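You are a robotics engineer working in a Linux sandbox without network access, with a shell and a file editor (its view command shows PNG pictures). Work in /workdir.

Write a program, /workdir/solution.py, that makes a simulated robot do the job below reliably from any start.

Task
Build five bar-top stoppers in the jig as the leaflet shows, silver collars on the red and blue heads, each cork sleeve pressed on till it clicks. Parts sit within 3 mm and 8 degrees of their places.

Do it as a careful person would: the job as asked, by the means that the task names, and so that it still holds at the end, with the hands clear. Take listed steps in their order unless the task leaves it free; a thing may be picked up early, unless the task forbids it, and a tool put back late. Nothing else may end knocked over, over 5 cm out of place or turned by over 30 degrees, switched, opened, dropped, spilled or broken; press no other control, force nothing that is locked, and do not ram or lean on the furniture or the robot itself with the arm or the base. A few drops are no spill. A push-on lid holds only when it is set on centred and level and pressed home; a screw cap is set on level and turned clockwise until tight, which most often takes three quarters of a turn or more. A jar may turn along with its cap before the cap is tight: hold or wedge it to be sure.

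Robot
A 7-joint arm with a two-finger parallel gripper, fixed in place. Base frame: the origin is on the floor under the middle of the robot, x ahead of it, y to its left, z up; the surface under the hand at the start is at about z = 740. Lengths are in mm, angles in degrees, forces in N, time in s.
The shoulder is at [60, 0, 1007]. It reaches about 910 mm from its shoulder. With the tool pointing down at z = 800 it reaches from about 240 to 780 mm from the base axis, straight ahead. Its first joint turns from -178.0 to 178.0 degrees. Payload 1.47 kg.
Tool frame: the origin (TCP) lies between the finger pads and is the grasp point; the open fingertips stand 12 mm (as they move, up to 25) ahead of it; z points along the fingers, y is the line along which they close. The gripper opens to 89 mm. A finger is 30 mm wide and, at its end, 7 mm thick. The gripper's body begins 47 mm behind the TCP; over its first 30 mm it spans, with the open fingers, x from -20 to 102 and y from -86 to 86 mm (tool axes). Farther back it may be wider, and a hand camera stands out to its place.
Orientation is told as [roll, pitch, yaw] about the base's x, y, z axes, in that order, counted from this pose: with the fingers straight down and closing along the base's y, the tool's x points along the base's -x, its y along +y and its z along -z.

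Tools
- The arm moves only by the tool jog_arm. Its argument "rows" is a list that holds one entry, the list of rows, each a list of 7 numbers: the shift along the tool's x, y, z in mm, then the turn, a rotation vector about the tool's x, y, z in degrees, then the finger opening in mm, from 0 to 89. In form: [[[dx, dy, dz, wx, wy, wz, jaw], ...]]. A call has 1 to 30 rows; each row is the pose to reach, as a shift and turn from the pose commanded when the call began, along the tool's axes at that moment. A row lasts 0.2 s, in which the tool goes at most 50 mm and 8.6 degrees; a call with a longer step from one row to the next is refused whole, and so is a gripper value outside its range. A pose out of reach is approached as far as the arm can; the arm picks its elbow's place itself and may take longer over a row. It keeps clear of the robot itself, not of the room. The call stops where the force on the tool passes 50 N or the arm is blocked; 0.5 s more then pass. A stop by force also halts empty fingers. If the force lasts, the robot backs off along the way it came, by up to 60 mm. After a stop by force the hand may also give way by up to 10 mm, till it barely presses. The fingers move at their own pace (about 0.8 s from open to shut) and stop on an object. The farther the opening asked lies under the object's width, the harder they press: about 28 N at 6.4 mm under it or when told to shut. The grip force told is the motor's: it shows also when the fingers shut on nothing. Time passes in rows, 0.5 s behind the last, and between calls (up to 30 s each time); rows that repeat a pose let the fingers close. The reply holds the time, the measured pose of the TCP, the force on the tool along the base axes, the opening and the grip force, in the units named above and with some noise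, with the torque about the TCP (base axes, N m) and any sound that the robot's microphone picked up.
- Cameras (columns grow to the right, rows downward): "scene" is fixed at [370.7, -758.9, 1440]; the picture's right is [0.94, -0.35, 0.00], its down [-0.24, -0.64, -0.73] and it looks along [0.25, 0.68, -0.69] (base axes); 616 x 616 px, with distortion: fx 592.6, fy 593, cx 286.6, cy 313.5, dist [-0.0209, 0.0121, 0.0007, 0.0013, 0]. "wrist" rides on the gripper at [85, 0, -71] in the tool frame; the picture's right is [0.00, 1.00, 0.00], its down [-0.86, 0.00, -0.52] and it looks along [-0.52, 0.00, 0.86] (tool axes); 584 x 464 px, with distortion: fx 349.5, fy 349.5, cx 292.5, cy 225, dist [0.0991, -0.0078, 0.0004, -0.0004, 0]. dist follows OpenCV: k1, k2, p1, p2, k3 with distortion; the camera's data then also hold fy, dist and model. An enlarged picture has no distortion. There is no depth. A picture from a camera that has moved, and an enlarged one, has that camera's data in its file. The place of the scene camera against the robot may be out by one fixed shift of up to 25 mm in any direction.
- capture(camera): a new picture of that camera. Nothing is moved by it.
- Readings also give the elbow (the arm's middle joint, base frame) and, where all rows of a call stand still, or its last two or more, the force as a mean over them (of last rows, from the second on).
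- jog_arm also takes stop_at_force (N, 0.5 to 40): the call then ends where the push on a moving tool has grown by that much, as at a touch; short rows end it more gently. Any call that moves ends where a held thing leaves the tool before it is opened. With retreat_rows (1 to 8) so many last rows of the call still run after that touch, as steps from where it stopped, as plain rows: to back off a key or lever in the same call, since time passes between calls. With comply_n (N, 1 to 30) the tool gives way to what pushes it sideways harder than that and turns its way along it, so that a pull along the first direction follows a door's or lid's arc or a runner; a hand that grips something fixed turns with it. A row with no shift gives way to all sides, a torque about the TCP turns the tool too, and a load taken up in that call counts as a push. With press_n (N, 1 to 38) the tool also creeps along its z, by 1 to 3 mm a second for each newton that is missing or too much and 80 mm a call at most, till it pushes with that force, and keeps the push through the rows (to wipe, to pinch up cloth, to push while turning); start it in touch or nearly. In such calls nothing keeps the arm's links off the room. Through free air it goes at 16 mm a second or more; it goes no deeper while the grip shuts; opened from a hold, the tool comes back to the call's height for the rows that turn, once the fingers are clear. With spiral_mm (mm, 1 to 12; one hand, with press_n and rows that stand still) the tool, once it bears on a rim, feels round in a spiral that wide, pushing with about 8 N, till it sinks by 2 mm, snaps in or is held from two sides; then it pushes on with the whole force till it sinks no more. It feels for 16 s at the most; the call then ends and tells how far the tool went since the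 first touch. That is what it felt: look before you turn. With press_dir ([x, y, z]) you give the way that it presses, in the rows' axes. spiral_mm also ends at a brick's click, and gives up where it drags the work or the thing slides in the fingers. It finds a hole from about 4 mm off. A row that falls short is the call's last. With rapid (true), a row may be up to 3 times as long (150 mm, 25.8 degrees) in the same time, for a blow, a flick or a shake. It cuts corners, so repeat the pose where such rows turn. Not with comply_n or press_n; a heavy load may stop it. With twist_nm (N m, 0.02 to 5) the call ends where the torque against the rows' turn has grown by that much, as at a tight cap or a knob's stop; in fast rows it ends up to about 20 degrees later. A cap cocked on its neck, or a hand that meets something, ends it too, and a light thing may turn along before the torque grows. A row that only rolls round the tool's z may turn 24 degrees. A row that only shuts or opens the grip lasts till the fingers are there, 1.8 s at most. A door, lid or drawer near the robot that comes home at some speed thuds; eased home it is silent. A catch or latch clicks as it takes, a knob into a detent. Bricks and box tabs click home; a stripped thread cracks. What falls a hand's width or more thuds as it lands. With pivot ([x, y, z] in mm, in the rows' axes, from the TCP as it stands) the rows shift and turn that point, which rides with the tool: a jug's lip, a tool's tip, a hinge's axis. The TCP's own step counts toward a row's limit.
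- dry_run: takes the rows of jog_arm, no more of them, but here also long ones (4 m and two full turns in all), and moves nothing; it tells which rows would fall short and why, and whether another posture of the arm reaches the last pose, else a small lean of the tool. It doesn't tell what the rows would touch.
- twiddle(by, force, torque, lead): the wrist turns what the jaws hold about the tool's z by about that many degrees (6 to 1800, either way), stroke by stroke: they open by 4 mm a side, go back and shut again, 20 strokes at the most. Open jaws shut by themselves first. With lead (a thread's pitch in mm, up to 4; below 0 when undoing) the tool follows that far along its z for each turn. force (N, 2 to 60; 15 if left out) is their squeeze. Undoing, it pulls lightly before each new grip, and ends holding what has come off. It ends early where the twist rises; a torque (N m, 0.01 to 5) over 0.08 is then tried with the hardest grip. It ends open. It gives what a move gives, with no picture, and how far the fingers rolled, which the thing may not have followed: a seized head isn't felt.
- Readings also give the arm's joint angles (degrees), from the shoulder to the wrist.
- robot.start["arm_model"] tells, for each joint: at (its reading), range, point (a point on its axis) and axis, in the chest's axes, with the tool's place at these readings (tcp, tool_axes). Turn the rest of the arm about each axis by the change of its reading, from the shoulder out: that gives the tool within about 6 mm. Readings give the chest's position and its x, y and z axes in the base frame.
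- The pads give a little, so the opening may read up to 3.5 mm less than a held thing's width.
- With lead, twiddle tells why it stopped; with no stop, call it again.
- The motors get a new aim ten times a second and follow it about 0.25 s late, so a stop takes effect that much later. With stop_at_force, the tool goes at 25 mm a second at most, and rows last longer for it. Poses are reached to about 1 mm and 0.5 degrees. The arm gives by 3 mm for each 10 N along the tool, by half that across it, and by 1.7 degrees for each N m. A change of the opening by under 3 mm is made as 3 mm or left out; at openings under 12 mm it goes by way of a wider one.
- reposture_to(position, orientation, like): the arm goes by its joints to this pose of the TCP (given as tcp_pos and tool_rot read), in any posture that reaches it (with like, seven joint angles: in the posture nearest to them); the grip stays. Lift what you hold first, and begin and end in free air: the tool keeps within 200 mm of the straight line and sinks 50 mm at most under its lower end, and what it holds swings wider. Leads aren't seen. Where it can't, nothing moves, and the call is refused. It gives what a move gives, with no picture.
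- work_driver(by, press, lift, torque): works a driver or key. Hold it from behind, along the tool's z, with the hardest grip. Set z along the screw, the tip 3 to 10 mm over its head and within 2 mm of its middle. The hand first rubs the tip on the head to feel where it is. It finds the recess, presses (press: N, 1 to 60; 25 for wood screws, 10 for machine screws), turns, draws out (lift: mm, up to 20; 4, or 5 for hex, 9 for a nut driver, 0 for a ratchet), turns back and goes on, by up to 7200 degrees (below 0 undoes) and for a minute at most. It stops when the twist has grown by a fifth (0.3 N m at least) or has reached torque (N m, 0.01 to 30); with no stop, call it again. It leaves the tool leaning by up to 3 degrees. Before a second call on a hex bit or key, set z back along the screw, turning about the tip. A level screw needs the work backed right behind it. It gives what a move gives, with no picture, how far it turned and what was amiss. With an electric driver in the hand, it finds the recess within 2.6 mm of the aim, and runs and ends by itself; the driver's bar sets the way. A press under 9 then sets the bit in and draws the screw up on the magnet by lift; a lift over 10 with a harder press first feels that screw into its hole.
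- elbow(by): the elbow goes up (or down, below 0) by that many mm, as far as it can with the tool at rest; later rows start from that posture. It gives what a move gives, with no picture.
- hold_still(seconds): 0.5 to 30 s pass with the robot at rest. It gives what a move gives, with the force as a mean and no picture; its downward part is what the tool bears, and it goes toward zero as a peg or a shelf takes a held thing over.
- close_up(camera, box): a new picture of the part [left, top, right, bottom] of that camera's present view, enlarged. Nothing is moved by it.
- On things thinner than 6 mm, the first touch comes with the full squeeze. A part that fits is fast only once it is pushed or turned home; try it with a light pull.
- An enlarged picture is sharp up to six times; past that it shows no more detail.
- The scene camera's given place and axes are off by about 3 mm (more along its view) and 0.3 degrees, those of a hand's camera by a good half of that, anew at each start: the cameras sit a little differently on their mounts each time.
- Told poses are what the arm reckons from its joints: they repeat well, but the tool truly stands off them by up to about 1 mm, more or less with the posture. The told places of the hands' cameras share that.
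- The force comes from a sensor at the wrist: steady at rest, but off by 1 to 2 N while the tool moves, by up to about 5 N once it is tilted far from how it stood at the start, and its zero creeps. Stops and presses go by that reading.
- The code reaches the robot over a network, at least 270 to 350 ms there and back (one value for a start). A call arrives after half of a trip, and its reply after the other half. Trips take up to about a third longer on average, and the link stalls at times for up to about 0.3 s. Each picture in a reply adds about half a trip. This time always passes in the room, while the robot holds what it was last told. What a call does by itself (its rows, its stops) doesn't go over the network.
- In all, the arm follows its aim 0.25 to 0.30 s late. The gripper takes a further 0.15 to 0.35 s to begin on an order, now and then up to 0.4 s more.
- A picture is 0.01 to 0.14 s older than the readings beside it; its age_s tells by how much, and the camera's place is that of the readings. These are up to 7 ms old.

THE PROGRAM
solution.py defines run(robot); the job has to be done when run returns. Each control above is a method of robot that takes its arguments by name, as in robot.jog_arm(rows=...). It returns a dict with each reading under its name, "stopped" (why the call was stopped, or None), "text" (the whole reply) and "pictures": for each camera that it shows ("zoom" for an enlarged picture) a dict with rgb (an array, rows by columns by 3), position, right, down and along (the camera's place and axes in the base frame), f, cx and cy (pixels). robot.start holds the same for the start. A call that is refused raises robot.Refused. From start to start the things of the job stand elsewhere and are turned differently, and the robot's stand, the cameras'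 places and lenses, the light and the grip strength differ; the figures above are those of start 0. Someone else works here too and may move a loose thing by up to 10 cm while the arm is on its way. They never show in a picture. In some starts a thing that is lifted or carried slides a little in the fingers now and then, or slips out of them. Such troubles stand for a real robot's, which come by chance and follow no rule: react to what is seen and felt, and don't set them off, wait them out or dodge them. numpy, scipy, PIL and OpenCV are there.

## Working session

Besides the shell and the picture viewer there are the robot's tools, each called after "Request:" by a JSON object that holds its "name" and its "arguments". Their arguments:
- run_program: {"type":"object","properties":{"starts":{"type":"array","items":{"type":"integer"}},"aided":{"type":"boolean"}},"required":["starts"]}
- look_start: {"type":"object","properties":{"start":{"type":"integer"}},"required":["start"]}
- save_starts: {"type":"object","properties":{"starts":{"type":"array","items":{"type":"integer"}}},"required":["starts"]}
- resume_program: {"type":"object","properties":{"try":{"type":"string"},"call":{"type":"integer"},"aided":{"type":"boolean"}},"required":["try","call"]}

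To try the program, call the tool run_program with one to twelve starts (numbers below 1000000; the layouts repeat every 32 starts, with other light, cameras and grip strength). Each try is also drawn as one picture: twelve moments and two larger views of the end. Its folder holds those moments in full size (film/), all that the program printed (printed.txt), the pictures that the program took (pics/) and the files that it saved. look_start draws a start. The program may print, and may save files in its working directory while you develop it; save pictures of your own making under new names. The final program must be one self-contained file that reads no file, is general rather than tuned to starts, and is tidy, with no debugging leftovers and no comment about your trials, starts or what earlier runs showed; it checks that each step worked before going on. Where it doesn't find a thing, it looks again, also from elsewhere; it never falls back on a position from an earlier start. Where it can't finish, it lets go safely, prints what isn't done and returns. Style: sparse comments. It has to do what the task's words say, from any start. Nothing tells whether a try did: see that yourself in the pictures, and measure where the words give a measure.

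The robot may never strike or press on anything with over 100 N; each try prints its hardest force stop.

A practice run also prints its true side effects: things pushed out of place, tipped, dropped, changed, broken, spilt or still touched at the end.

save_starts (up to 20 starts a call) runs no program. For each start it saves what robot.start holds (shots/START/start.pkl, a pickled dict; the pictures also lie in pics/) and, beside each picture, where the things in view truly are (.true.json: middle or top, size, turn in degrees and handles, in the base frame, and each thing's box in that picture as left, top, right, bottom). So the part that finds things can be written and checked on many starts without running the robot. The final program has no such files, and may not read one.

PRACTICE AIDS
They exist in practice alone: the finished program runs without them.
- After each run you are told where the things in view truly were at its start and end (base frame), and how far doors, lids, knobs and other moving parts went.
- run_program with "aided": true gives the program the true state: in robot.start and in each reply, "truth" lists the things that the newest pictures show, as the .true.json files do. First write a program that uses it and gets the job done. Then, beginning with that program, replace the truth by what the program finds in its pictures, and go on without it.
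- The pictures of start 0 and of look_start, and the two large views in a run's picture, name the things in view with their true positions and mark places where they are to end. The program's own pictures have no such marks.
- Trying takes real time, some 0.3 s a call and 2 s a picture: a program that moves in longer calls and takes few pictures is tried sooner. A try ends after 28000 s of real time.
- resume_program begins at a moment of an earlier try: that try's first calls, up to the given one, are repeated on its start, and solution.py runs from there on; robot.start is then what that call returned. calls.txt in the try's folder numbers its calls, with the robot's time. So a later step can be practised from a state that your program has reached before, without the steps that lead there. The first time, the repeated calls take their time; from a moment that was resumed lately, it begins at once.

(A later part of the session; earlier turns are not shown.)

```bash
cd /workdir && sed -n 1,420p src/p3_job.py
```

```text
STEPS = ('head', 'collar', 'sleeve')
HEAD_COLOURS = ('black', 'red', 'white', 'blue', 'green')
SILVER_ON = ('red', 'blue')
PITCH, PLATE, TRAY = 58., 14., 4.
FLOORS = np.array([0, TRAY, PLATE, PLATE + 6, PLATE + 18])
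# Heights above the nest's floor: where each part comes to rest, and where it first meets its seat.
SEAT = {'head': 0., 'collar': 18., 'sleeve': 26.}
ENTRY = {'head': 6., 'collar': 44., 'sleeve': 44.}
# How far above its seat a part may stop and still count as entered.
SLACK = {'head': 1., 'collar': 8., 'sleeve': 8.}
WIDTH = {'head': 9., 'collar': 26., 'sleeve': 20.}
# Height of the grip on a standing part and how far below that the fingers may reach; its height on a lying part.
GRIP = {'head': (31., 11.), 'collar': (4., 2.9), 'sleeve': (14., 7.)}
SIDE_GRIP = {'head': 37., 'collar': 15., 'sleeve': 20.}
# Arcs to look down from: bearings either side of the jig, and the distance from the shoulder.
SWEEPS = (((44, 22, 0, -22, -44), 555.), ((66, 33, 11, -11, -33, -66), 450.), ((55, 33, 11, -11, -33, -55), 600.))
CRUISE = 80.
OPEN = 89.
LEVEL = freedom([[2, 0, 0], [0, 2, 0]])
SHIFTS = freedom(np.diag([3, 3, 2]))


class Stuck(Exception):
    """A step can't be done."""


def tint(rgb, grey):
    """Redness, blueness and lightness against the jig's grey plate."""
    c = np.log((rgb + 4) / (grey + 4))
    return np.stack([c[..., 0] - c[..., 1], c[..., 2] - c[..., 1], c.max(-1)], -1)


def colour_tests(kind, rgb, grey):
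    red, blue, light = np.moveaxis(tint(rgb, grey), -1, 0)
    neutral = (np.abs(red) < 0.16) & (np.abs(blue) < 0.2)
    return {'head': {'red': red > 0.45, 'green': (red < -0.25) & (blue < -0.1), 'blue': (red < -0.1) & (blue > 0.25),
                     'white': neutral & (light > 0.55), 'black': neutral & (light < 0.25)},
            'collar': {'gold': (blue < -0.45) & (red > 0.05), 'silver': neutral & (light > -0.1)},
            'sleeve': {'cork': (blue < -0.2) & (blue > -0.55) & (red > 0.09) & (red < 0.35)}}[kind]


def colour_of(kind, samples, grey):
    """The colour that most of the samples have, among those in which that kind comes."""
    tests = colour_tests(kind, samples, grey)
    name = max(tests, key=lambda n: tests[n].mean())
    return name if tests[name].mean() > 0.6 else None


def swing(a, b):
    """The least rotation that takes direction a to b."""
    return turn(unit(np.cross(a, b)) * angle(a, b))


def lowest(rot, opening):
    """How far the lowest finger corner is below the TCP."""
    return -min(rot[2] @ [x, y, tip_length(opening)] for x in (-15, 15) for y in (-opening / 2 - 7, opening / 2 + 7))


def any_way(part):
    """The freedom of a part that may lie in any pose."""
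    return np.r_[SHIFTS, freedom(turns=12 * part.frame.T[:2])]


@dataclass(eq=False)
class Nest:
    pos: np.ndarray
    colour: str
    stack: list
    clicked: bool = False

    @property
    def ring(self):
        return Part('nest', self.pos)

    @property
    def step(self):
        """What is to be done here next, or None."""
        return (*STEPS, None if self.clicked else 'click')[len(self.stack)]

    def needs(self, kind):
        return {'head': self.colour, 'collar': 'silver' if self.colour in SILVER_ON else 'gold', 'sleeve': 'cork'}[kind]

    def seat(self, kind):
        """Where the part belongs: in the nest, or on the stem as it stands."""
        base = self.stack[0].pos if self.stack and kind != 'head' else self.pos
        return Part(kind, [*base[:2], self.pos[2] + SEAT[kind]], colour=self.needs(kind))


class Bench:
    """What is known of the jig and the loose parts."""

    def __init__(self, scene):
        self.table = 740.
        self.centre = scene.meet(scene.centre, UP * self.table)
        self.back = heading(azimuth(self.centre))
        self.nests, self.loose, self.overview = [], [], []
        self.grey = None

    @property
    def along(self):
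        return np.cross(self.back, UP)

    def behind(self, point):
        return (point - self.centre) @ self.back

    def find_jig(self, views):
        """Five rings in a row; returns their places."""
        rings = []
        for view in views:
            for ring in strongest(view.scan([Part('nest', UP * (self.table + PLATE))]), 20):
                rings.append(view.fit(ring, SHIFTS, spans=(2, 1.2, 0.8)))
        places = np.array([ring.pos for ring in strongest(rings, 20) if ring.support > 0.55]).reshape(-1, 3)
        best, least = None, 5.
        for a in places:
            for b in places:
                if abs(flat(b - a) - 4 * PITCH) < 12:
                    row = np.linspace(a, b, 5)
                    miss = flat(row[:, None] - places).min(1).max()
                    if miss < least:
                        best, least = row, miss
        return best

    def set_jig(self, row):
        self.centre = row.mean(0)
        self.back = unit(np.cross(row[-1] - row[0], UP))
        self.back *= np.sign(self.back @ (self.centre - SHOULDER))

    def read_marks(self, row, views):
        """Gives each nest the colour of the mark beside it."""
        def median(place, offsets):
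            points = place + offsets
            seen = [v.sample(v.project(points)) for v in views
                    if v.shows(points).all() and not Part('nest', place).hides(points, v.eye).any()]
            return np.median(np.concatenate(seen), 0) if seen else np.full(3, np.nan)

        patch = np.array([a * self.along + b * self.back for a in (-6, 0, 6) for b in (-1.5, 0, 1.5)])
        self.grey = np.nanmedian([median(place, patch) for place in row], 0)
        typical = {'black': (0, 0, -0.5), 'red': (1.2, 0, 0.6), 'white': (0, -0.05, 1.1), 'blue': (-0.45, 0.55, 0.4),
                   'green': (-0.8, -0.5, 0.3)}
        readings = []
        for side in (-1, 1):
            marks = tint(np.array([median(place, patch + side * 30 * self.back) for place in row]), self.grey)
            cost = np.nan_to_num(np.linalg.norm(marks[:, None] - [typical[c] for c in HEAD_COLOURS], axis=2), nan=1.)
            order = linear_sum_assignment(cost)[1]
            readings.append((cost[np.arange(5), order].sum(), order.tolist()))
        cost, order = min(readings)
        if cost < 3:
            self.nests = [Nest(place, HEAD_COLOURS[k], []) for place, k in zip(row, order)]

    def built(self):
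        return [part for nest in self.nests for part in [nest.ring] + nest.stack]

    def identify(self, view, guess):
        """The fitted part with its colour, or None if it is no loose part."""
        others = [part for part in self.built() if flat(part.middle - guess.middle) < 70]
        part = view.match(guess, 7, SHIFTS if guess.upright else any_way(guess), others)
        if part.kind == 'sleeve' and not guess.upright:
            part = max(part, view.match(part.pointed(-part.axis), 3, any_way(part), others), key=lambda p: p.support)
        if part.kind == 'collar' and part.axis[2] < 0:
            part = part.pointed(-part.axis)
        part.colour = colour_of(part.kind, view.colours(part, others), self.grey)
        least = 0.6 if guess.upright else 0.68
        for nest in self.nests:
            if flat(part.middle - nest.pos) < 22:
                least = 0.75 if nest.step == part.kind else 1
        good = part.support > least and -8 < part.span[0] - self.table < 62 and view.share_shown(part) > 0.55
        return part if good and part.colour else None

    def strays(self, view, kind, colour):
        """Guesses at where such a part may lie toppled, leaning or on top of something."""
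        axes = [UP, -UP] + [turn(lean * heading(yaw)) @ UP for lean, step in ((30, 45), (60, 30), (90, 15))
                            for yaw in range(0, 360, step)]
        poses = [Part(kind, np.zeros(3), axis).resting(self.table + TRAY) for axis in axes]
        poses += [poses[0].resting(self.table + z) for z in (20, 40)]
        guesses = view.scan(poses, 0.42, lambda rgb: colour_tests(kind, rgb, self.grey)[colour])
        known = [part for part in self.built() + self.loose if part.kind == kind and part.support > 0.8]
        kept = []
        for guess in sorted(guesses, key=lambda g: -g.support)[:600]:
            if (sum(flat(guess.middle - other.middle) < 15 for other in kept) < 5 and len(kept) < 30
                    and all(flat(guess.middle - part.middle) > 14 for part in known)
                    and colour_of(kind, view.colours(guess), self.grey) == colour):
                kept.append(guess)
        return kept

    def update(self, view, strays=()):
        """Brings the list of loose parts up to date with a picture."""
        poses = [Part(kind, UP * (self.table + (0 if kind == 'collar' else TRAY))) for kind in STEPS]
        scanned = view.scan(poses, least=0.4)
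        guesses = [guess for kind in STEPS for guess in strongest([g for g in scanned if g.kind == kind], 8)]
        guesses += [part for part in self.loose if view.shows(part.middle[None])[0]]
        found = strongest([part for guess in [*guesses, *strays] if (part := self.identify(view, guess))], 15)
        rim = np.array([heading(a) * 25 for a in range(0, 360, 45)])
        unseen = [part for part in self.loose if not view.shows(part.middle + rim).all()
                  and all(flat(part.middle - new.middle) > 15 for new in found)]
        self.loose = found + unseen

    def candidates(self, kind, colour, near):
        """Such loose parts: any that has landed on the jig first, then the nearest."""
        def rank(part):
            on_jig = min(flat(part.middle - nest.pos) for nest in self.nests) < 36
            return flat(part.middle - near) + 1500 * max(0.75 - part.support, 0) - 1000 * on_jig

        return sorted((part for part in self.loose if (part.kind, part.colour) == (kind, colour)), key=rank)

    def missing(self, kind, colour):
        """Whether fewer such loose parts are known than the nests still need."""
        needed = sum(len(nest.stack) <= STEPS.index(kind) and nest.needs(kind) == colour for nest in self.nests)
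        return len(self.candidates(kind, colour, self.centre)) < needed

    def settled(self, view, part):
        """Refits the part as resting on what is under it, since its size tells its depth only roughly."""
        lying = abs(part.axis[2]) < 0.15
        if not lying and abs(part.axis[2]) < 0.99:
            return part
        level = part.pointed(heading(bearing(part.axis)) if lying else UP * np.sign(part.axis[2]))
        rises = self.table + FLOORS - level.span[0]
        rise = rises[np.abs(rises - 0.5).argmin()]
        if abs(rise - 0.5) > 2.2:
            return part
        ray = unit(part.middle - view.eye)
        level = view.fit(level.moved(ray * rise / ray[2]), np.r_[LEVEL, freedom(turns=[4 * UP * lying])])
        return level if level.support > part.support - 0.08 else part

    def obstacles(self, but=None):
        """Points on everything known to stand on the bench."""
        points = [np.array([self.centre + a * self.along + b * self.back - UP * z
                            for a in np.arange(-148, 149, 4.) for b in (-37, -20, 0, 15, 31) for z in (0, 6, 12)])]
        circle = np.array([heading(a) for a in range(0, 360, 20)])
        for part in self.loose + self.built():
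            if part is not but:
                rims = np.concatenate([circle * r + UP * z for r, z in part.shape.profile]) @ part.frame.T + part.pos
                points += [rims - UP * drop for drop in range(0, int(part.shape.height), 8)]
        return np.concatenate(points)

    def crowding(self, tcp, rot, opening, points):
        """A cost for how near the hand comes to the points, to the bench, and to what stands behind the jig."""
        near = (points[flat(points - tcp) < 260] - tcp) @ rot
        boxes = np.concatenate([hand_boxes(opening), [[[70, -18, -105], [116, 18, -62]], [[-45, -55, -260], [45, 55, -80]]]])
        gaps = np.linalg.norm(np.maximum(np.maximum(boxes[:, :1] - near, near - boxes[:, 1:]), 0), axis=2)
        corners = tcp + np.array([[98, 0, -63], [116, 0, -62], [0, -55, -47], [0, 55, -47]]) @ rot.T
        wall = np.clip((self.behind(corners) - [90, 110, 150, 150]) * 1.9, 24, 118)
        return 3 * max(6 - gaps.min(initial=99), 0) ** 2 + max((self.table + wall - corners[:, 2]).max(), 0)

    def free_spots(self):
        """Bare places in front of the jig, each with a cost."""
        disc = np.array([[x, y, 0] for x in range(-44, 45, 2) for y in range(-44, 45, 2) if np.hypot(x, y) < 45])
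        points, spots = self.obstacles(), []
        for front in (90, 115, 140):
            for side in range(-150, 151, 30):
                spot = self.centre - UP * PLATE - front * self.back + side * self.along
                shares = [view.edgy(spot + disc).mean() for view in self.overview if view.shows(spot + disc).all()]
                room = flat(points - spot).min()
                spots.append((400 * min(shares, default=0.2) + max(55 - room, 0) + (abs(side) + front) / 60, spot))
        return sorted(spots, key=lambda entry: entry[0])[:10]


def clutter(view, part, tcp, rot, opening):
    """The share of the fingers' landing places that shows edges of other things."""
    grid = np.array([[x, side * y, tip_length(opening)] for x in np.arange(-17, 18, 1.) for side in (-1, 1)
                     for y in np.arange(part.shape.radius + 2, opening / 2 + 10, 1.)])
    points = grid @ rot.T + tcp
    points[:, 2] = part.span[0]
    outline = cv2.convexHull(np.round(view.model(part, masked=False)[1]).astype(np.int32))
    own = cv2.fillConvexPoly(np.zeros(view.rgb.shape[:2], np.uint8), outline, 1)
    own = cv2.dilate(own, np.ones((9, 9), np.uint8))
    u, v = np.clip(np.round(view.project(points)), 0, view.size - 1).astype(int).T
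    return np.mean(view.edgy(points) & (own[v, u] == 0))


def top_grips(part):
    """Ways to take a part from its upper end, as (cost, TCP, attitude, opening)."""
    (height, room), width = GRIP[part.kind], WIDTH[part.kind]
    part = part.pointed(part.axis * np.sign(part.axis[2]))
    for turned in range(-90, 91, 10):
        for tilt in np.arange(0, 36, 2.5):
            rot = swing(UP, part.axis) @ attitude(azimuth(part.pos) + turned, tilt)
            offset = min(0.3 * tilt, 6) if part.kind == 'head' else -min(0.4 * tilt, 9)
            depth = (room - min(15 + offset, 18) * np.sin(np.radians(tilt))) / np.cos(np.radians(tilt))
            tcp = part.pos + part.axis * height - rot @ [offset, 0, tip_length(width) - depth]
            for spare in (14, 7):
                if tcp[2] - lowest(rot, width + spare) > part.span[0] + 0.3:
                    yield abs(turned) / 30 + angle(-rot[:, 2], UP) / 2 + (14 - spare) / 2, tcp, rot, width + spare


def side_grips(part):
    """Ways to take a lying part across its axis, best with its top toward the camera so that it can be swung up."""
    width = WIDTH[part.kind]
    for way in (1, -1):
        if part.kind == 'collar':
            part = part.pointed(-part.axis)
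        ahead = way * part.axis
        slope = 90 - angle(ahead, UP)
        for tilt in range(-15, 36, 5):
            for roll in range(-25, 26, 5):
                rot = turn(roll * part.axis) @ attitude(bearing(ahead), tilt)
                point = part.pos + part.axis * SIDE_GRIP[part.kind]
                for spare in (14, 7):
                    tcp = point - rot[:, 2] * tip_length(width)
                    depth = min((tcp[2] - lowest(rot, width + spare) - part.span[0] - 1.2) / -rot[2, 2], 8)
                    if depth > 1.5:
                        cost = abs(tilt - slope + 12) / 3 + abs(roll) / 3 + (14 - spare) / 2 + 15 * (way < 0)
                        yield cost, tcp + depth * rot[:, 2], rot, width + spare


class Job:
    def __init__(self, robot):
        self.arm = Arm(robot)
        self.bench = Bench(View(robot.start['pictures']['scene']))
        self.held = self.bias = None
        self.slid = self.astray = False
        self.mistakes = []

    # Moving about

    def rise(self, height):
        """Lifts the fingertips, and what they hold, to that height above the bench."""
        arm = self.arm
        low = arm.aim[2] - lowest(arm.aim_rot, arm.opening)
        if self.held:
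            low = min(low, self.held.placed(arm.aim, arm.aim_rot).span[0])
        if low < self.bench.table + height - 4:
            arm.go(arm.aim + UP * (self.bench.table + height - low), step=15, rest=0)

    def cruise(self, pos, rot, jaw=None):
        """Goes there over the parts, and keeps in front of what stands behind the jig."""
        arm, bench = self.arm, self.bench
        self.rise(CRUISE)
        far = flat(pos - arm.aim) > 60
        if far and bench.behind(arm.aim) > 80:
            arm.go(arm.aim - bench.back * (bench.behind(arm.aim) - 70), rest=0)
        if abs(wrap(facing(rot) - azimuth(pos)) - wrap(facing(arm.aim_rot) - azimuth(arm.aim))) > 125:
            middle = (pos + arm.aim) / 2
            middle -= bench.back * max(bench.behind(middle) - 70, 0)
            arm.go(*self.over(middle, lift=25), rest=0)
        if far and bench.behind(pos) > 80:
            arm.go(pos - bench.back * (bench.behind(pos) - 70), rot, jaw, rest=0)
        if not arm.go(pos, rot, jaw, rest=2):
            raise Stuck(f'the arm was stopped on its way ({arm.stopped})')

    def over(self, point, yaw=None, tilt=0., lift=0.):
        """A pose with the fingertips at cruising height over the point, tilted as far as need be."""
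        yaw = azimuth(point) if yaw is None else yaw
        tilt = max(tilt, np.clip((self.bench.behind(point) - 40) / 4, 0, 20))
        for tilt in np.arange(tilt, 41, 2.5):
            rot = attitude(yaw, tilt)
            tcp = point - 25 * rot[:, 2]
            tcp[2] = self.bench.table + CRUISE + lift + lowest(rot, 25)
            if reachable(tcp, rot):
                return tcp, rot
        raise Stuck('a place is out of reach')

    # Finding things

    def survey(self, offsets, radius):
        """Pictures from straight above, along an arc over the bench."""
        arm, bench = self.arm, self.bench
        middle = azimuth(bench.centre)
        side = 1 if wrap(azimuth(arm.pos) - middle) > 0 else -1
        if arm.pos[2] < bench.table + 200:
            inward = max(bench.behind(arm.aim), 0) * bench.back
            self.cruise(np.r_[(arm.aim - inward)[:2], bench.table + 220], arm.aim_rot, OPEN)
        for offset in offsets:
            yaw = middle + side * offset
            arm.unwind(SHOULDER * [1, 1, 0] + radius * heading(yaw) + UP * (bench.table + 300), attitude(yaw, 31))
            yield arm.look()

    def calibrate(self, row):
        """Looks at the rings from several sides, and solves for their places and the camera's mount."""
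        bench, sights, views = self.bench, [], []
        for turned, tilt in ((-60, 10), (0, 30), (60, 10), (0, 0)):
            self.cruise(*self.over(bench.centre, bearing(bench.back) + turned, tilt, lift=15), OPEN)
            view = self.arm.look()
            views.append(view)
            for k, place in enumerate(row):
                ring = view.match(Part('nest', place), 7, freedom(np.diag([3, 3, 3])))
                if ring.support > 0.6 and view.share_shown(ring) > 0.55:
                    sights.append((view, k, view.axes @ (ring.middle - view.eye)))
        if len(sights) < 8:
            return

        def places(x):
            return x[6:9] + np.outer(np.arange(5) - 2, x[9:12])

        def misses(x):
            out = [x[:3] / 2, x[3:6] / 0.3, [x[11] / 0.05]]
            for view, k, seen in sights:
                miss = turn(x[3:6]).T @ (view.axes @ (places(x)[k] + 3 * UP - view.eye) - x[:3]) - seen
                deep = miss @ unit(seen)
                out += [(miss - deep * unit(seen)) / 0.2, [deep / 1.5]]
            return np.concatenate(out)

        x = least_squares(misses, np.r_[np.zeros(6), bench.centre, (row[4] - row[0]) / 4], loss='soft_l1').x
        bench.set_jig(places(x))
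        bench.read_marks(places(x), [View(view.picture, x[:6], view.hand) for view in views])
        if bench.nests:
            self.arm.mount, bench.table = x[:6], bench.centre[2] - PLATE

    def set_up(self):
        bench, views = self.bench, []
        for sweep in SWEEPS:
            views += self.survey(*sweep)
            row = bench.find_jig(views)
            if row is not None:
                bench.set_jig(row)
                self.calibrate(row)
            if bench.nests:
                bench.overview = [View(view.picture, self.arm.mount, view.hand) for view in views]
                for view in bench.overview:
                    bench.update(view)
                return
        raise Stuck('the jig and its colour marks were not found')

    def search(self, kind, colour):
        """Goes over the bench till all such parts are found, in whatever pose."""
        bench = self.bench
        for sweep in SWEEPS:
            views = []
            for view in self.survey(*sweep):
```

```bash
cd /workdir && sed -n 421,900p src/p3_job.py
```

```text
                views.append(view)
                bench.update(view)
            bench.overview = views
            for thorough in (False, True):
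                for view in views:
                    bench.loose = [part for part in bench.loose
                                   if all(flat(part.middle - place) > 6 for place in self.mistakes)]
                    if not bench.missing(kind, colour):
                        return
                    if thorough:
                        bench.update(view, bench.strays(view, kind, colour))

    def locate(self, kind, colour, near):
        """Stops over such a part, and returns it with the picture in which it was just seen."""
        bench = self.bench
        for _ in range(6):
            if not bench.candidates(kind, colour, near) or self.astray and bench.missing(kind, colour):
                self.search(kind, colour)
            self.astray = False
            parts = bench.candidates(kind, colour, near)
            if not parts:
                break
            near = parts[0].middle
            try:
                pose = self.over(near)
            except Stuck:
                bench.loose.remove(parts[0])
                self.mistakes.append(near)
                continue
            self.cruise(*pose, OPEN)
            view = self.arm.look()
            for thorough in (False, True):
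                bench.update(view, bench.strays(view, kind, colour) if thorough else ())
                seen = [part for part in bench.candidates(kind, colour, near) if flat(part.middle - near) < 14]
                if seen and (thorough or seen[0].upright and seen[0].support > 0.66):
                    return seen[0], view
            if not bench.candidates(kind, colour, near):
                self.mistakes.append(near)
        raise Stuck(f'no {colour} {kind} was found within reach')

    def inspect(self, nest, expected):
        """Sets the nest's record by what stands in it; looks twice if that is less than expected."""
        bench = self.bench
        for turned in (0, 35):
            self.cruise(*self.over(nest.pos, bearing(bench.back) + turned), OPEN)
            view = self.arm.zoom([nest.pos + 25 * UP], 42)
            stack = []
            for level in range(min(len(nest.stack), 2), -1, -1):
                goal, below = nest.seat(STEPS[level]), [nest.ring] + nest.stack[:level]
                part = view.match(goal, 4, LEVEL, below)
                ring = view.match(nest.ring, 3, LEVEL, below[1:] + [part])
                part.colour = colour_of(part.kind, view.colours(part, below), bench.grey)
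                centre = ring.pos if ring.support > 0.55 else nest.pos
                if part.support > 0.62 and flat(part.pos - centre) < 1.8 and part.colour == goal.colour:
                    stack = nest.stack[:level] + [part]
                    break
            if len(stack) >= expected:
                break
        nest.stack = stack
        nest.clicked &= len(stack) == 3
        bench.loose = [part for part in bench.loose if not stack or flat(part.middle - nest.pos) > 6]

    # Handling

    def plan_grasp(self, part, view):
        """The best way to take the part, as (TCP, attitude, opening), or None."""
        bench, best, least = self.bench, None, 400.
        points = bench.obstacles(part)
        grips = top_grips(part) if abs(part.axis[2]) > 0.72 else side_grips(part)
        for cost, tcp, rot, opening in sorted(grips, key=lambda grip: grip[0]):
            if cost < least and reachable(tcp, rot) and reachable(tcp + UP * CRUISE, rot):
                cost += bench.crowding(tcp, rot, opening, points)
                if part.kind != 'head' and cost < least:
                    cost += 300 * clutter(view, part, tcp, rot, opening)
                if cost < least:
                    best, least = (tcp, rot, opening), cost
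        return best

    def grasp(self, part, view):
        """Takes the part; returns whether that worked."""
        arm, bench = self.arm, self.bench
        part = bench.settled(view, part) if not part.upright else part
        plan = self.plan_grasp(part, view)
        if plan is None:
            return False
        tcp, rot, opening = plan
        self.cruise(np.r_[tcp[:2], bench.table + CRUISE + lowest(rot, opening)], rot, opening)
        if not arm.feel(np.r_[tcp[:2], part.span[1] + 10 + lowest(rot, opening)], 4, step=5):
            return False
        view = arm.zoom([part.middle], 38)
        seen = bench.settled(view, view.match(part, 9, SHIFTS if part.upright else any_way(part)))
        if seen.support < 0.6 or angle(seen.axis, part.axis) > 20:
            return False
        turned = swing(part.axis, seen.axis)
        tcp, rot = seen.middle + turned @ (tcp - part.middle), turned @ rot
        arm.go(np.r_[tcp[:2], arm.aim[2]], rot, rest=0)
        if not arm.feel(tcp, 3.5) and arm.pos[2] > tcp[2] + 1.5:
            return False
        width = WIDTH[part.kind]
        arm.set_jaw(width - 8)
        view = arm.zoom([seen.middle], seen.shape.height / 2 + 24)
        seen = view.match(seen, 4, LEVEL)
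        if seen.support < 0.4 or not width - 4.5 < arm.opening < width + 1.5:
            arm.set_jaw(opening)
            return False
        bench.loose = [other for other in bench.loose if flat(other.middle - part.middle) > 10]
        arm.width, self.held = width, seen.within(*view.hand[:2])
        self.slid = np.abs(bench.table + FLOORS[:2] - seen.span[0]).min() > 0.1
        self.bias = np.clip(self.fit_held(view).middle - self.held.middle, -1.5, 1.5)
        return True

    def fit_held(self, view):
        """The held part in the tool's frame, as the picture has it."""
        tcp, rot, _ = view.hand
        part = self.held.placed(tcp, rot)
        x, y, z = rot.T
        free = freedom([3 * x, 0.6 * y, 3 * z], [5 * y, 0.5 * x])
        best = view.match(part, 3, free)
        if best.support < 0.75:
            tries = [view.match(part.moved(slide * z, turn(lean * y)), 9, free)
                     for lean in (-30, -15, 0, 15, 30) for slide in (-3, 3, 9)]
            best = max([best] + tries, key=lambda p: p.support)
        return best.within(tcp, rot)

    def follow_slide(self, view):
        seen = self.fit_held(view).moved(-self.bias)
        if seen.support < 0.45:
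            return
        shift = seen.middle - self.held.middle
        ray = unit(seen.middle - (view.eye - view.hand[0]) @ view.hand[1])
        across = shift - ray * (shift @ ray)
        if np.linalg.norm(across) > 0.7 or abs(shift @ ray) > 2 or angle(seen.axis, self.held.axis) > 3:
            self.held, self.slid = seen, True
        else:
            self.held = self.held.moved(across)

    @property
    def upright_tilt(self):
        """The hand's tilt at which the held part stands upright."""
        return np.degrees(np.arctan2(self.held.axis[0], -self.held.axis[2]))

    def let_go(self):
        self.arm.width, opening, self.held = None, WIDTH[self.held.kind] + 9, None
        self.arm.set_jaw(opening)

    def plan_put_down(self):
        """The hand's pose that stands the held part on a bare place, or else lays it there."""
        bench, held, plans = self.bench, self.held, []
        points, opening = bench.obstacles(), WIDTH[held.kind] + 9
        for cost, spot in bench.free_spots():
            for tilt in range(-15, 66, 5):
                lean = abs(wrap(tilt - self.upright_tilt))
                awkward = lean / 2 if lean < 28 else 60 + abs(lean - 90) if abs(lean - 90) < 40 else np.inf
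                for turned in range(-60, 61, 20):
                    rot = attitude(azimuth(spot) + turned, tilt)
                    part = held.placed(np.zeros(3), rot)
                    tcp = spot - np.r_[part.middle[:2], part.span[0]]
                    if (awkward < np.inf and tcp[2] - lowest(rot, opening) > bench.table + 0.3
                            and reachable(tcp, rot) and reachable(tcp + UP * CRUISE, rot)):
                        plans.append((cost + awkward + abs(turned) / 20 + max(tilt - 50, 0) / 2, tcp, rot))
        best, least = None, np.inf
        for cost, tcp, rot in sorted(plans, key=lambda plan: plan[0]):
            if cost < least and (cost := cost + bench.crowding(tcp, rot, opening, points)) < least:
                best, least = (tcp, rot), cost
        return best

    def put_down(self):
        arm, bench = self.arm, self.bench
        self.rise(CRUISE)
        self.follow_slide(arm.zoom([self.held.placed(arm.pos, arm.rot).middle], 44))
        tcp, rot = self.plan_put_down() or (arm.aim - UP * (CRUISE + 10), arm.aim_rot)
        self.cruise(*self.over(tcp, facing(rot), lift=40))
        arm.go(tcp + UP * CRUISE, rot, step=20)
        arm.feel(tcp - 6 * UP, 3, step=4)
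        part = self.held.placed(arm.pos, arm.rot)
        self.let_go()
        arm.set_jaw(WIDTH[part.kind] + 24)
        self.rise(CRUISE + 20)
        axis = UP if part.axis[2] > 0.8 else heading(bearing(part.axis))
        bench.loose.append(part.pointed(axis).resting(bench.table))

    def sight(self, nest):
        """Measures the held part and its seat in one picture; returns where its foot is to go."""
        arm = self.arm
        target = nest.stack[0] if nest.stack else nest.ring
        view = arm.zoom([self.held.placed(arm.pos, arm.rot).middle, target.middle], 34)
        self.follow_slide(view)
        others = [self.held.placed(*view.hand[:2])] + nest.stack[1:] + [nest.ring] * bool(nest.stack)
        seen = view.match(target, 3, freedom(np.diag([2, 2, 0.3])), others)
        goal = nest.seat(self.held.kind).pos
        if seen.support > 0.55 and flat(seen.pos - target.pos) < 2.5 and view.share_shown(seen, others) > 0.4:
            goal[:2] = seen.pos[:2]
        return goal

    def seat_pose(self, nest, goal):
        """The hand's pose with the held part upright and its foot at the goal, or None."""
        bench, plans = self.bench, []
        points = bench.obstacles()
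        points = points[flat(points - nest.pos) > 23]
        for turned in range(-90, 91, 15):
            rot = attitude(bearing(bench.back) + turned, self.upright_tilt)
            tcp = goal - rot @ self.held.pos
            if -15 < self.upright_tilt < 45 and reachable(tcp, rot) and reachable(tcp + 60 * UP, rot):
                plans.append((abs(turned) / 30 + bench.crowding(tcp, rot, WIDTH[self.held.kind] + 9, points), tcp, rot))
        return min(plans, key=lambda plan: plan[0])[1:] if plans else None

    def insert(self, nest):
        """Brings the held part down to its seat; returns whether it got there."""
        arm, bench, kind = self.arm, self.bench, self.held.kind
        goal = nest.seat(kind).pos
        for ahead, aside in ((0, 0), (0, 0), (-2, 0), (2, 0), (0, -2), (0, 2)):
            if not (pose := self.seat_pose(nest, goal)):
                return False
            self.cruise(pose[0] + UP * (bench.table + CRUISE - goal[2]), pose[1])
            goal = self.sight(nest)
            if not (pose := self.seat_pose(nest, goal + ahead * bench.back + aside * bench.along)):
                return False
            tcp, rot = pose
            arm.go(tcp + UP * (ENTRY[kind] - SEAT[kind] + 7), rot, step=15)
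            idle = arm.force[2]
            arm.feel(tcp - 2 * UP, 4, step=2)
            if arm.pos[2] - tcp[2] > SLACK[kind] or kind == 'head' and self.slid:
                arm.press(idle + 8, spiral_mm=2.5)
                arm.ease(idle)
            if arm.pos[2] - tcp[2] < SLACK[kind] + 1:
                if kind == 'sleeve':
                    self.press_home(idle, tcp[2] - 4)
                return True
        return False

    def press_home(self, idle, floor):
        """Presses harder and harder till the sleeve clicks or the hand has sunk to that floor."""
        arm = self.arm
        for force in (8, 15, 22, 30, 38):
            if not arm.clicked and arm.pos[2] > floor:
                arm.press(idle + force, comply_n=2)
        arm.ease(idle)

    def push_top(self, sleeve):
        """Presses on the sleeve's top with the shut fingertips."""
        arm = self.arm
        tcp, rot = self.over(sleeve.pos, bearing(self.bench.back))
        self.cruise(tcp, rot, 0)
        tcp[2] = sleeve.span[1] + lowest(rot, 0)
        idle = arm.force[2]
        if not arm.feel(tcp - 3 * UP, 4, step=2):
            self.press_home(idle, tcp[2] - 4)

    # The job

    def advance(self, nest):
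        """One try at the nest's next step."""
        arm, step = self.arm, nest.step
        arm.clicked = False
        if step == 'click':
            self.push_top(nest.stack[2])
        elif not self.grasp(*self.locate(step, nest.needs(step), nest.pos)):
            return
        elif self.insert(nest):
            self.let_go()
        else:
            self.put_down()
            return
        nest.clicked = arm.clicked
        self.inspect(nest, min(len(nest.stack) + 1, 3))
        self.astray = nest.step == step

    def inspect_all(self):
        for nest in self.bench.nests:
            self.inspect(nest, len(nest.stack))

    def build(self):
        """Works through the steps in order, always at a nest that lags, and looks the row over at the end."""
        nests, tries = self.bench.nests, Counter()

        def waiting():
            return [nest for nest in nests if nest.step and tries[nest, nest.step] < 10]

        while waiting():
            nest = min(waiting(), key=lambda n: -1 if n.step == 'click' else len(n.stack))
            step = nest.step
            tries[nest, step] += 3 if step == 'click' else 1
            try:
                self.release()
                self.advance(nest)
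            except Lost:
                self.held, self.astray = None, True
                self.inspect_all()
            except Stuck as trouble:
                print(f'The {step} of the {nest.colour} stopper: {trouble}.')
                tries[nest, step] += 3
            if not waiting():
                self.release()
                self.inspect_all()

    def release(self):
        if self.held:
            self.put_down()

    def withdraw(self):
        """Ends with an empty hand, well above the work."""
        arm, bench = self.arm, self.bench
        with suppress(Lost, Stuck):
            self.release()
        if self.held and arm.width:
            arm.width = None
            arm.feel(arm.aim - UP * (arm.aim[2] - bench.table), 3)
            self.let_go()
        self.held = None
        self.rise(CRUISE + 20)
        inward = max(bench.behind(arm.aim) + 100, 0) * bench.back
        arm.go(np.r_[(arm.aim - inward)[:2], max(arm.aim[2], bench.table + 240)], jaw=OPEN)


def run(robot):
    job = Job(robot)
    try:
        job.set_up()
        job.build()
    except (Stuck, Lost, robot.Refused) as trouble:
        print(f'Stopped: {trouble}.')
    job.withdraw()
    left = [f'{nest.colour} stopper: {nest.step}' for nest in job.bench.nests if nest.step]
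    if left or not job.bench.nests:
        print('Not done:', '; '.join(left) or 'all five stoppers')
    else:
        print('All five stoppers are built, and each sleeve clicked.')
```

Request:
{"name": "run_program", "arguments": {"starts": [0,2,11,12,13,14,15,35]}}

```text
start 0: the program ran to its end; ended at 882 s after 372 calls; force stops 0; side effects: none; picture: runs/014_start0/film.png
truly, at the start (base frame, mm): stopper head middle [667.0, 296.0, 766.0], turned -67.0 degrees; stopper collar middle [517.0, -76.0, 744.0], turned -47.0 degrees; stopper head middle [638.0, 181.0, 766.0], turned -67.0 degrees; stopper collar middle [762.0, -116.0, 744.0], turned 36.0 degrees; stopper head middle [589.0, 295.0, 766.0], turned -67.0 degrees; stopper collar middle [781.0, -7.0, 744.0], turned 73.0 degrees; stopper head middle [692.0, 237.0, 766.0], turned -67.0 degrees; stopper collar middle [737.0, -59.0, 744.0], turned 133.0 degrees; stopper head middle [613.0, 238.0, 766.0], turned -67.0 degrees; stopper collar middle [721.0, 0.0, 744.0], turned -89.0 degrees; cork sleeve middle [489.0, -371.0, 756.0], turned -77.0 degrees; cork sleeve middle [502.0, -432.0, 756.0], turned -77.0 degrees; cork sleeve middle [516.0, -492.0, 756.0], turned -77.0 degrees; cork sleeve middle [565.0, -385.0, 756.0], turned -77.0 degrees; cork sleeve middle [580.0, -447.0, 756.0], turned -77.0 degrees; head tray middle [646.0, 252.0, 747.0], turned -67.0 degrees
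truly, at the end (base frame, mm): stopper head middle [635.0, 36.0, 776.0], turned -90.0 degrees; stopper collar middle [635.0, -196.0, 776.0], turned 14.0 degrees; stopper head middle [635.0, -22.0, 776.0], turned -85.0 degrees; stopper collar middle [635.0, -22.0, 776.0], turned 126.0 degrees; stopper head middle [635.0, -80.0, 776.0], turned -91.0 degrees; stopper collar middle [635.0, 36.0, 776.0], turned 105.0 degrees; stopper head middle [635.0, -138.0, 776.0], turned -88.0 degrees; stopper collar middle [635.0, -138.0, 776.0], turned -163.0 degrees; stopper head middle [635.0, -196.0, 776.0], turned -90.0 degrees; stopper collar middle [635.0, -80.0, 776.0], turned -30.0 degrees; cork sleeve middle [635.0, -138.0, 793.0], turned -74.0 degrees; cork sleeve middle [635.0, -22.0, 793.0], turned 37.0 degrees; cork sleeve middle [635.0, 36.0, 793.0], turned -72.0 degrees; cork sleeve middle [635.0, -196.0, 793.0], turned -39.0 degrees; cork sleeve middle [635.0, -80.0, 793.0], turned -57.0 degrees; head tray middle [646.0, 252.0, 747.0], turned -67.0 degrees
All five stoppers are built, and each sleeve clicked.

start 2: the program ran to its end; ended at 737 s after 348 calls; force stops 0; side effects: none; picture: runs/014_start2/film.png
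truly, at the start (base frame, mm): stopper head middle [641.0, 435.0, 766.0], turned -93.0 degrees; stopper collar middle [794.0, -120.0, 744.0], turned -4.0 degrees; stopper head middle [564.0, 345.0, 766.0], turned -93.0 degrees; stopper collar middle [761.0, -40.0, 744.0], turned 169.0 degrees; stopper head middle [571.0, 469.0, 766.0], turned -93.0 degrees; stopper collar middle [554.0, 147.0, 744.0], turned -155.0 degrees; stopper head middle [637.0, 371.0, 766.0], turned -93.0 degrees; stopper collar middle [750.0, 281.0, 744.0], turned 121.0 degrees; stopper head middle [567.0, 407.0, 766.0], turned -93.0 degrees; stopper collar middle [775.0, 120.0, 744.0], turned -172.0 degrees; cork sleeve middle [494.0, -266.0, 756.0], turned -61.0 degrees; cork sleeve middle [523.0, -320.0, 756.0], turned -61.0 degrees; cork sleeve middle [553.0, -375.0, 756.0], turned -61.0 degrees; cork sleeve middle [571.0, -258.0, 756.0], turned -61.0 degrees; cork sleeve middle [602.0, -314.0, 756.0], turned -61.0 degrees; sleeve tray middle [555.0, -303.0, 747.0], turned -61.0 degrees
truly, at the end (base frame, mm): stopper head middle [635.0, 186.0, 776.0], turned -127.0 degrees; stopper collar middle [635.0, -46.0, 776.0], turned 35.0 degrees; stopper head middle [635.0, 128.0, 776.0], turned -129.0 degrees; stopper collar middle [635.0, 12.0, 776.0], turned -123.0 degrees; stopper head middle [635.0, 70.0, 776.0], turned -137.0 degrees; stopper collar middle [635.0, 186.0, 776.0], turned -124.0 degrees; stopper head middle [635.0, 12.0, 776.0], turned -112.0 degrees; stopper collar middle [635.0, 127.0, 776.0], turned 150.0 degrees; stopper head middle [635.0, -46.0, 776.0], turned -132.0 degrees; stopper collar middle [635.0, 70.0, 776.0], turned -121.0 degrees; cork sleeve middle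 [635.0, 128.0, 793.0], turned -71.0 degrees; cork sleeve middle [635.0, 12.0, 793.0], turned -85.0 degrees; cork sleeve middle [635.0, -46.0, 793.0], turned -65.0 degrees; cork sleeve middle [635.0, 186.0, 793.0], turned -67.0 degrees; cork sleeve middle [635.0, 70.0, 793.0], turned -71.0 degrees; sleeve tray middle [555.0, -303.0, 747.0], turned -61.0 degrees
All five stoppers are built, and each sleeve clicked.

start 11: the program ran to its end; ended at 793 s after 366 calls; force stops 0; side effects: none; picture: runs/014_start11/film.png
truly, at the start (base frame, mm): stopper head middle [573.0, 281.0, 766.0], turned -73.0 degrees; stopper collar middle [746.0, -162.0, 744.0], turned 82.0 degrees; stopper head middle [532.0, 170.0, 766.0], turned -73.0 degrees; stopper collar middle [746.0, -233.0, 744.0], turned -22.0 degrees; stopper head middle [495.0, 289.0, 766.0], turned -73.0 degrees; stopper collar middle [562.0, -25.0, 744.0], turned 12.0 degrees; stopper head middle [592.0, 220.0, 766.0], turned -73.0 degrees; stopper collar middle [722.0, -94.0, 744.0], turned 55.0 degrees; stopper head middle [513.0, 229.0, 766.0], turned -73.0 degrees; stopper collar middle [768.0, 17.0, 744.0], turned -90.0 degrees; cork sleeve middle [598.0, -367.0, 756.0], turned -125.0 degrees; cork sleeve middle [562.0, -418.0, 756.0], turned -125.0 degrees; cork sleeve middle [526.0, -468.0, 756.0], turned -125.0 degrees; cork sleeve middle [640.0, -433.0, 756.0], turned -125.0 degrees; cork sleeve middle [602.0, -486.0, 756.0], turned -125.0 degrees; sleeve tray middle [592.0, -439.0, 747.0], turned -125.0 degrees
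truly, at the end (base frame, mm): stopper head middle [635.0, 36.0, 776.0], turned -106.0 degrees; stopper collar middle [635.0, -196.0, 776.0], turned 144.0 degrees; stopper head middle [635.0, -22.0, 776.0], turned -82.0 degrees; stopper collar middle [635.0, -139.0, 776.0], turned 38.0 degrees; stopper head middle [635.0, -80.0, 776.0], turned -108.0 degrees; stopper collar middle [635.0, -80.0, 776.0], turned 35.0 degrees; stopper head middle [635.0, -138.0, 776.0], turned -87.0 degrees; stopper collar middle [635.0, -22.0, 776.0], turned 123.0 degrees; stopper head middle [635.0, -196.0, 776.0], turned -101.0 degrees; stopper collar middle [634.0, 36.0, 776.0], turned 178.0 degrees; cork sleeve middle [635.0, 36.0, 793.0], turned -142.0 degrees; cork sleeve middle [635.0, -22.0, 793.0], turned -141.0 degrees; cork sleeve middle [635.0, -138.0, 793.0], turned -143.0 degrees; cork sleeve middle [635.0, -80.0, 793.0], turned -133.0 degrees; cork sleeve middle [635.0, -196.0, 793.0], turned -34.0 degrees; sleeve tray middle [592.0, -439.0, 747.0], turned -125.0 degrees
All five stoppers are built, and each sleeve clicked.

start 12: the program ran to its end; ended at 874 s after 369 calls; force stops 0; side effects: none; picture: runs/014_start12/film.png
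truly, at the start (base frame, mm): stopper head middle [644.0, -346.0, 766.0], turned -171.0 degrees; stopper collar middle [275.0, -468.0, 744.0], turned 100.0 degrees; stopper head middle [540.0, -289.0, 766.0], turned -171.0 degrees; stopper collar middle [386.0, -625.0, 744.0], turned 113.0 degrees; stopper head middle [663.0, -270.0, 766.0], turned -171.0 degrees; stopper collar middle [234.0, -424.0, 744.0], turned -153.0 degrees; stopper head middle [581.0, -356.0, 766.0], turned -171.0 degrees; stopper collar middle [379.0, -720.0, 744.0], turned -177.0 degrees; stopper head middle [602.0, -280.0, 766.0], turned -171.0 degrees; stopper collar middle [223.0, -551.0, 744.0], turned 63.0 degrees; cork sleeve middle [169.0, -661.0, 756.0], turned -148.0 degrees; cork sleeve middle [116.0, -693.0, 756.0], turned -148.0 degrees; cork sleeve middle [63.0, -726.0, 756.0], turned -148.0 degrees; cork sleeve middle [181.0, -738.0, 756.0], turned -148.0 degrees; cork sleeve middle [127.0, -771.0, 756.0], turned -148.0 degrees; sleeve tray middle [135.0, -724.0, 747.0], turned -148.0 degrees
truly, at the end (base frame, mm): stopper head middle [439.0, -459.0, 776.0], turned 162.0 degrees; stopper collar middle [357.0, -541.0, 776.0], turned 179.0 degrees; stopper head middle [398.0, -500.0, 776.0], turned 173.0 degrees; stopper collar middle [316.0, -582.0, 776.0], turned -180.0 degrees; stopper head middle [357.0, -541.0, 776.0], turned 164.0 degrees; stopper collar middle [439.0, -459.0, 776.0], turned -97.0 degrees; stopper head middle [316.0, -582.0, 776.0], turned -168.0 degrees; stopper collar middle [398.0, -500.0, 776.0], turned -122.0 degrees; stopper head middle [275.0, -623.0, 776.0], turned 170.0 degrees; stopper collar middle [275.0, -623.0, 776.0], turned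 54.0 degrees; cork sleeve middle [275.0, -623.0, 793.0], turned -154.0 degrees; cork sleeve middle [357.0, -541.0, 793.0], turned -151.0 degrees; cork sleeve middle [439.0, -459.0, 793.0], turned -154.0 degrees; cork sleeve middle [316.0, -582.0, 793.0], turned -120.0 degrees; cork sleeve middle [398.0, -500.0, 793.0], turned -124.0 degrees; head tray middle [607.0, -315.0, 747.0], turned -171.0 degrees
All five stoppers are built, and each sleeve clicked.

start 13: the program ran to its end; ended at 789 s after 348 calls; force stops 0; side effects: none; picture: runs/014_start13/film.png
truly, at the start (base frame, mm): stopper head middle [687.0, 319.0, 766.0], turned -91.0 degrees; stopper collar middle [762.0, -49.0, 744.0], turned -1.0 degrees; stopper head middle [613.0, 227.0, 766.0], turned -91.0 degrees; stopper collar middle [490.0, -60.0, 744.0], turned 75.0 degrees; stopper head middle [615.0, 350.0, 766.0], turned -91.0 degrees; stopper collar middle [521.0, 34.0, 744.0], turned 137.0 degrees; stopper head middle [686.0, 255.0, 766.0], turned -91.0 degrees; stopper collar middle [821.0, 220.0, 744.0], turned -54.0 degrees; stopper head middle [614.0, 289.0, 766.0], turned -91.0 degrees; stopper collar middle [713.0, -1.0, 744.0], turned -125.0 degrees; cork sleeve middle [561.0, -293.0, 756.0], turned -117.0 degrees; cork sleeve middle [532.0, -348.0, 756.0], turned -117.0 degrees; cork sleeve middle [503.0, -403.0, 756.0], turned -117.0 degrees; cork sleeve middle [611.0, -353.0, 756.0], turned -117.0 degrees; cork sleeve middle [581.0, -410.0, 756.0], turned -117.0 degrees; head tray middle [650.0, 288.0, 747.0], turned -91.0 degrees
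truly, at the end (base frame, mm): stopper head middle [635.0, 36.0, 776.0], turned -119.0 degrees; stopper collar middle [635.0, -80.0, 776.0], turned 13.0 degrees; stopper head middle [635.0, -22.0, 776.0], turned -117.0 degrees; stopper collar middle [635.0, -22.0, 776.0], turned 109.0 degrees; stopper head middle [635.0, -80.0, 776.0], turned -116.0 degrees; stopper collar middle [635.0, -196.0, 776.0], turned -167.0 degrees; stopper head middle [635.0, -138.0, 776.0], turned -103.0 degrees; stopper collar middle [635.0, -138.0, 776.0], turned -20.0 degrees; stopper head middle [635.0, -196.0, 776.0], turned -108.0 degrees; stopper collar middle [635.0, 36.0, 776.0], turned -65.0 degrees; cork sleeve middle [635.0, 36.0, 793.0], turned -127.0 degrees; cork sleeve middle [635.0, -80.0, 793.0], turned -141.0 degrees; cork sleeve middle [635.0, -196.0, 793.0], turned -124.0 degrees; cork sleeve middle [635.0, -22.0, 793.0], turned -125.0 degrees; cork sleeve middle [635.0, -138.0, 793.0], turned -145.0 degrees; sleeve tray middle [564.0, -365.0, 747.0], turned -117.0 degrees
All five stoppers are built, and each sleeve clicked.

start 14: the program ran to its end; ended at 761 s after 362 calls; force stops 0; side effects: none; picture: runs/014_start14/film.png
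truly, at the start (base frame, mm): stopper head middle [623.0, 452.0, 766.0], turned -110.0 degrees; stopper collar middle [702.0, -192.0, 744.0], turned -106.0 degrees; stopper head middle [524.0, 388.0, 766.0], turned -110.0 degrees; stopper collar middle [684.0, -38.0, 744.0], turned -75.0 degrees; stopper head middle [566.0, 504.0, 766.0], turned -110.0 degrees; stopper collar middle [668.0, -108.0, 744.0], turned -46.0 degrees; stopper head middle [601.0, 391.0, 766.0], turned -110.0 degrees; stopper collar middle [431.0, 0.0, 744.0], turned 173.0 degrees; stopper head middle [545.0, 446.0, 766.0], turned -110.0 degrees; stopper collar middle [702.0, 188.0, 744.0], turned 134.0 degrees; cork sleeve middle [531.0, -222.0, 756.0], turned -84.0 degrees; cork sleeve middle [538.0, -284.0, 756.0], turned -84.0 degrees; cork sleeve middle [545.0, -346.0, 756.0], turned -84.0 degrees; cork sleeve middle [606.0, -244.0, 756.0], turned -84.0 degrees; cork sleeve middle [613.0, -308.0, 756.0], turned -84.0 degrees; head tray middle [579.0, 434.0, 747.0], turned -110.0 degrees
truly, at the end (base frame, mm): stopper head middle [585.0, 186.0, 776.0], turned -147.0 degrees; stopper collar middle [585.0, -46.0, 776.0], turned -82.0 degrees; stopper head middle [585.0, 128.0, 776.0], turned -151.0 degrees; stopper collar middle [584.0, 128.0, 776.0], turned -23.0 degrees; stopper head middle [585.0, 70.0, 776.0], turned -158.0 degrees; stopper collar middle [585.0, 70.0, 776.0], turned 2.0 degrees; stopper head middle [585.0, 12.0, 776.0], turned -144.0 degrees; stopper collar middle [585.0, 12.0, 776.0], turned -108.0 degrees; stopper head middle [585.0, -46.0, 776.0], turned -157.0 degrees; cork sleeve middle [585.0, 70.0, 793.0], turned -106.0 degrees; cork sleeve middle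 [585.0, -46.0, 793.0], turned -109.0 degrees; cork sleeve middle [585.0, 128.0, 793.0], turned -70.0 degrees; cork sleeve middle [585.0, 12.0, 793.0], turned -76.0 degrees; sleeve tray middle [573.0, -280.0, 747.0], turned -84.0 degrees; leaflet middle [856.0, 42.0, 873.0], turned -87.0 degrees
All five stoppers are built, and each sleeve clicked.

start 15: the program ran to its end; ended at 811 s after 357 calls; force stops 0; side effects: none; picture: runs/014_start15/film.png
truly, at the start (base frame, mm): stopper head middle [644.0, 181.0, 766.0], turned -100.0 degrees; stopper collar middle [472.0, -405.0, 744.0], turned 129.0 degrees; stopper head middle [557.0, 101.0, 766.0], turned -100.0 degrees; stopper collar middle [480.0, -167.0, 744.0], turned -16.0 degrees; stopper head middle [579.0, 223.0, 766.0], turned -100.0 degrees; stopper collar middle [423.0, -221.0, 744.0], turned -137.0 degrees; stopper head middle [633.0, 118.0, 766.0], turned -100.0 degrees; stopper collar middle [503.0, -97.0, 744.0], turned 66.0 degrees; stopper head middle [568.0, 162.0, 766.0], turned -100.0 degrees; stopper collar middle [708.0, -135.0, 744.0], turned 151.0 degrees; cork sleeve middle [602.0, -389.0, 756.0], turned -81.0 degrees; cork sleeve middle [611.0, -451.0, 756.0], turned -81.0 degrees; cork sleeve middle [621.0, -512.0, 756.0], turned -81.0 degrees; cork sleeve middle [677.0, -408.0, 756.0], turned -81.0 degrees; cork sleeve middle [687.0, -471.0, 756.0], turned -81.0 degrees; sleeve tray middle [647.0, -445.0, 747.0], turned -81.0 degrees
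truly, at the end (base frame, mm): stopper head middle [585.0, -14.0, 776.0], turned -119.0 degrees; stopper collar middle [585.0, -14.0, 776.0], turned 136.0 degrees; stopper head middle [585.0, -72.0, 776.0], turned -106.0 degrees; stopper collar middle [584.0, -72.0, 776.0], turned -20.0 degrees; stopper head middle [585.0, -130.0, 776.0], turned -121.0 degrees; stopper head middle [585.0, -188.0, 776.0], turned -103.0 degrees; stopper collar middle [585.0, -188.0, 776.0], turned 50.0 degrees; stopper collar middle [585.0, -129.0, 776.0], turned 133.0 degrees; cork sleeve middle [585.0, -246.0, 793.0], turned -75.0 degrees; cork sleeve middle [585.0, -130.0, 793.0], turned -108.0 degrees; cork sleeve middle [585.0, -14.0, 793.0], turned -78.0 degrees; cork sleeve middle [585.0, -188.0, 793.0], turned -71.0 degrees; cork sleeve middle [585.0, -72.0, 793.0], turned -70.0 degrees; head tray middle [603.0, 155.0, 747.0], turned -100.0 degrees
All five stoppers are built, and each sleeve clicked.

start 35: the program ran to its end; ended at 816 s after 389 calls; force stops 0; side effects: none; picture: runs/014_start35/film.png
truly, at the start (base frame, mm): stopper head middle [568.0, 304.0, 766.0], turned -52.0 degrees; stopper collar middle [694.0, -152.0, 744.0], turned 31.0 degrees; stopper head middle [568.0, 185.0, 766.0], turned -52.0 degrees; stopper collar middle [533.0, -18.0, 744.0], turned -77.0 degrees; stopper head middle [492.0, 283.0, 766.0], turned -52.0 degrees; stopper collar middle [526.0, -108.0, 744.0], turned -65.0 degrees; stopper head middle [607.0, 253.0, 766.0], turned -52.0 degrees; stopper collar middle [686.0, -62.0, 744.0], turned -77.0 degrees; stopper head middle [530.0, 234.0, 766.0], turned -52.0 degrees; stopper collar middle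 [736.0, -66.0, 744.0], turned 33.0 degrees; cork sleeve middle [573.0, -310.0, 756.0], turned -109.0 degrees; cork sleeve middle [553.0, -368.0, 756.0], turned -109.0 degrees; cork sleeve middle [533.0, -427.0, 756.0], turned -109.0 degrees; cork sleeve middle [631.0, -361.0, 756.0], turned -109.0 degrees; cork sleeve middle [611.0, -422.0, 756.0], turned -109.0 degrees; sleeve tray middle [587.0, -380.0, 747.0], turned -109.0 degrees
truly, at the end (base frame, mm): stopper head middle [635.0, 86.0, 776.0], turned -85.0 degrees; stopper collar middle [635.0, -146.0, 776.0], turned 23.0 degrees; stopper head middle [635.0, 28.0, 776.0], turned -68.0 degrees; stopper collar middle [635.0, 28.0, 776.0], turned -26.0 degrees; stopper head middle [635.0, -30.0, 776.0], turned -84.0 degrees; stopper collar middle [634.0, -30.0, 776.0], turned -3.0 degrees; stopper head middle [635.0, -88.0, 776.0], turned -79.0 degrees; stopper collar middle [635.0, -88.0, 776.0], turned -82.0 degrees; stopper head middle [635.0, -146.0, 776.0], turned -70.0 degrees; stopper collar middle [635.0, 86.0, 776.0], turned 32.0 degrees; cork sleeve middle [635.0, -30.0, 793.0], turned -121.0 degrees; cork sleeve middle [635.0, 86.0, 793.0], turned -115.0 degrees; cork sleeve middle [635.0, -88.0, 793.0], turned -107.0 degrees; cork sleeve middle [635.0, 28.0, 793.0], turned -71.0 degrees; head tray middle [559.0, 256.0, 747.0], turned -52.0 degrees; leaflet middle [890.0, -133.0, 873.0], turned -89.0 degrees
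All five stoppers are built, and each sleeve clicked.
```

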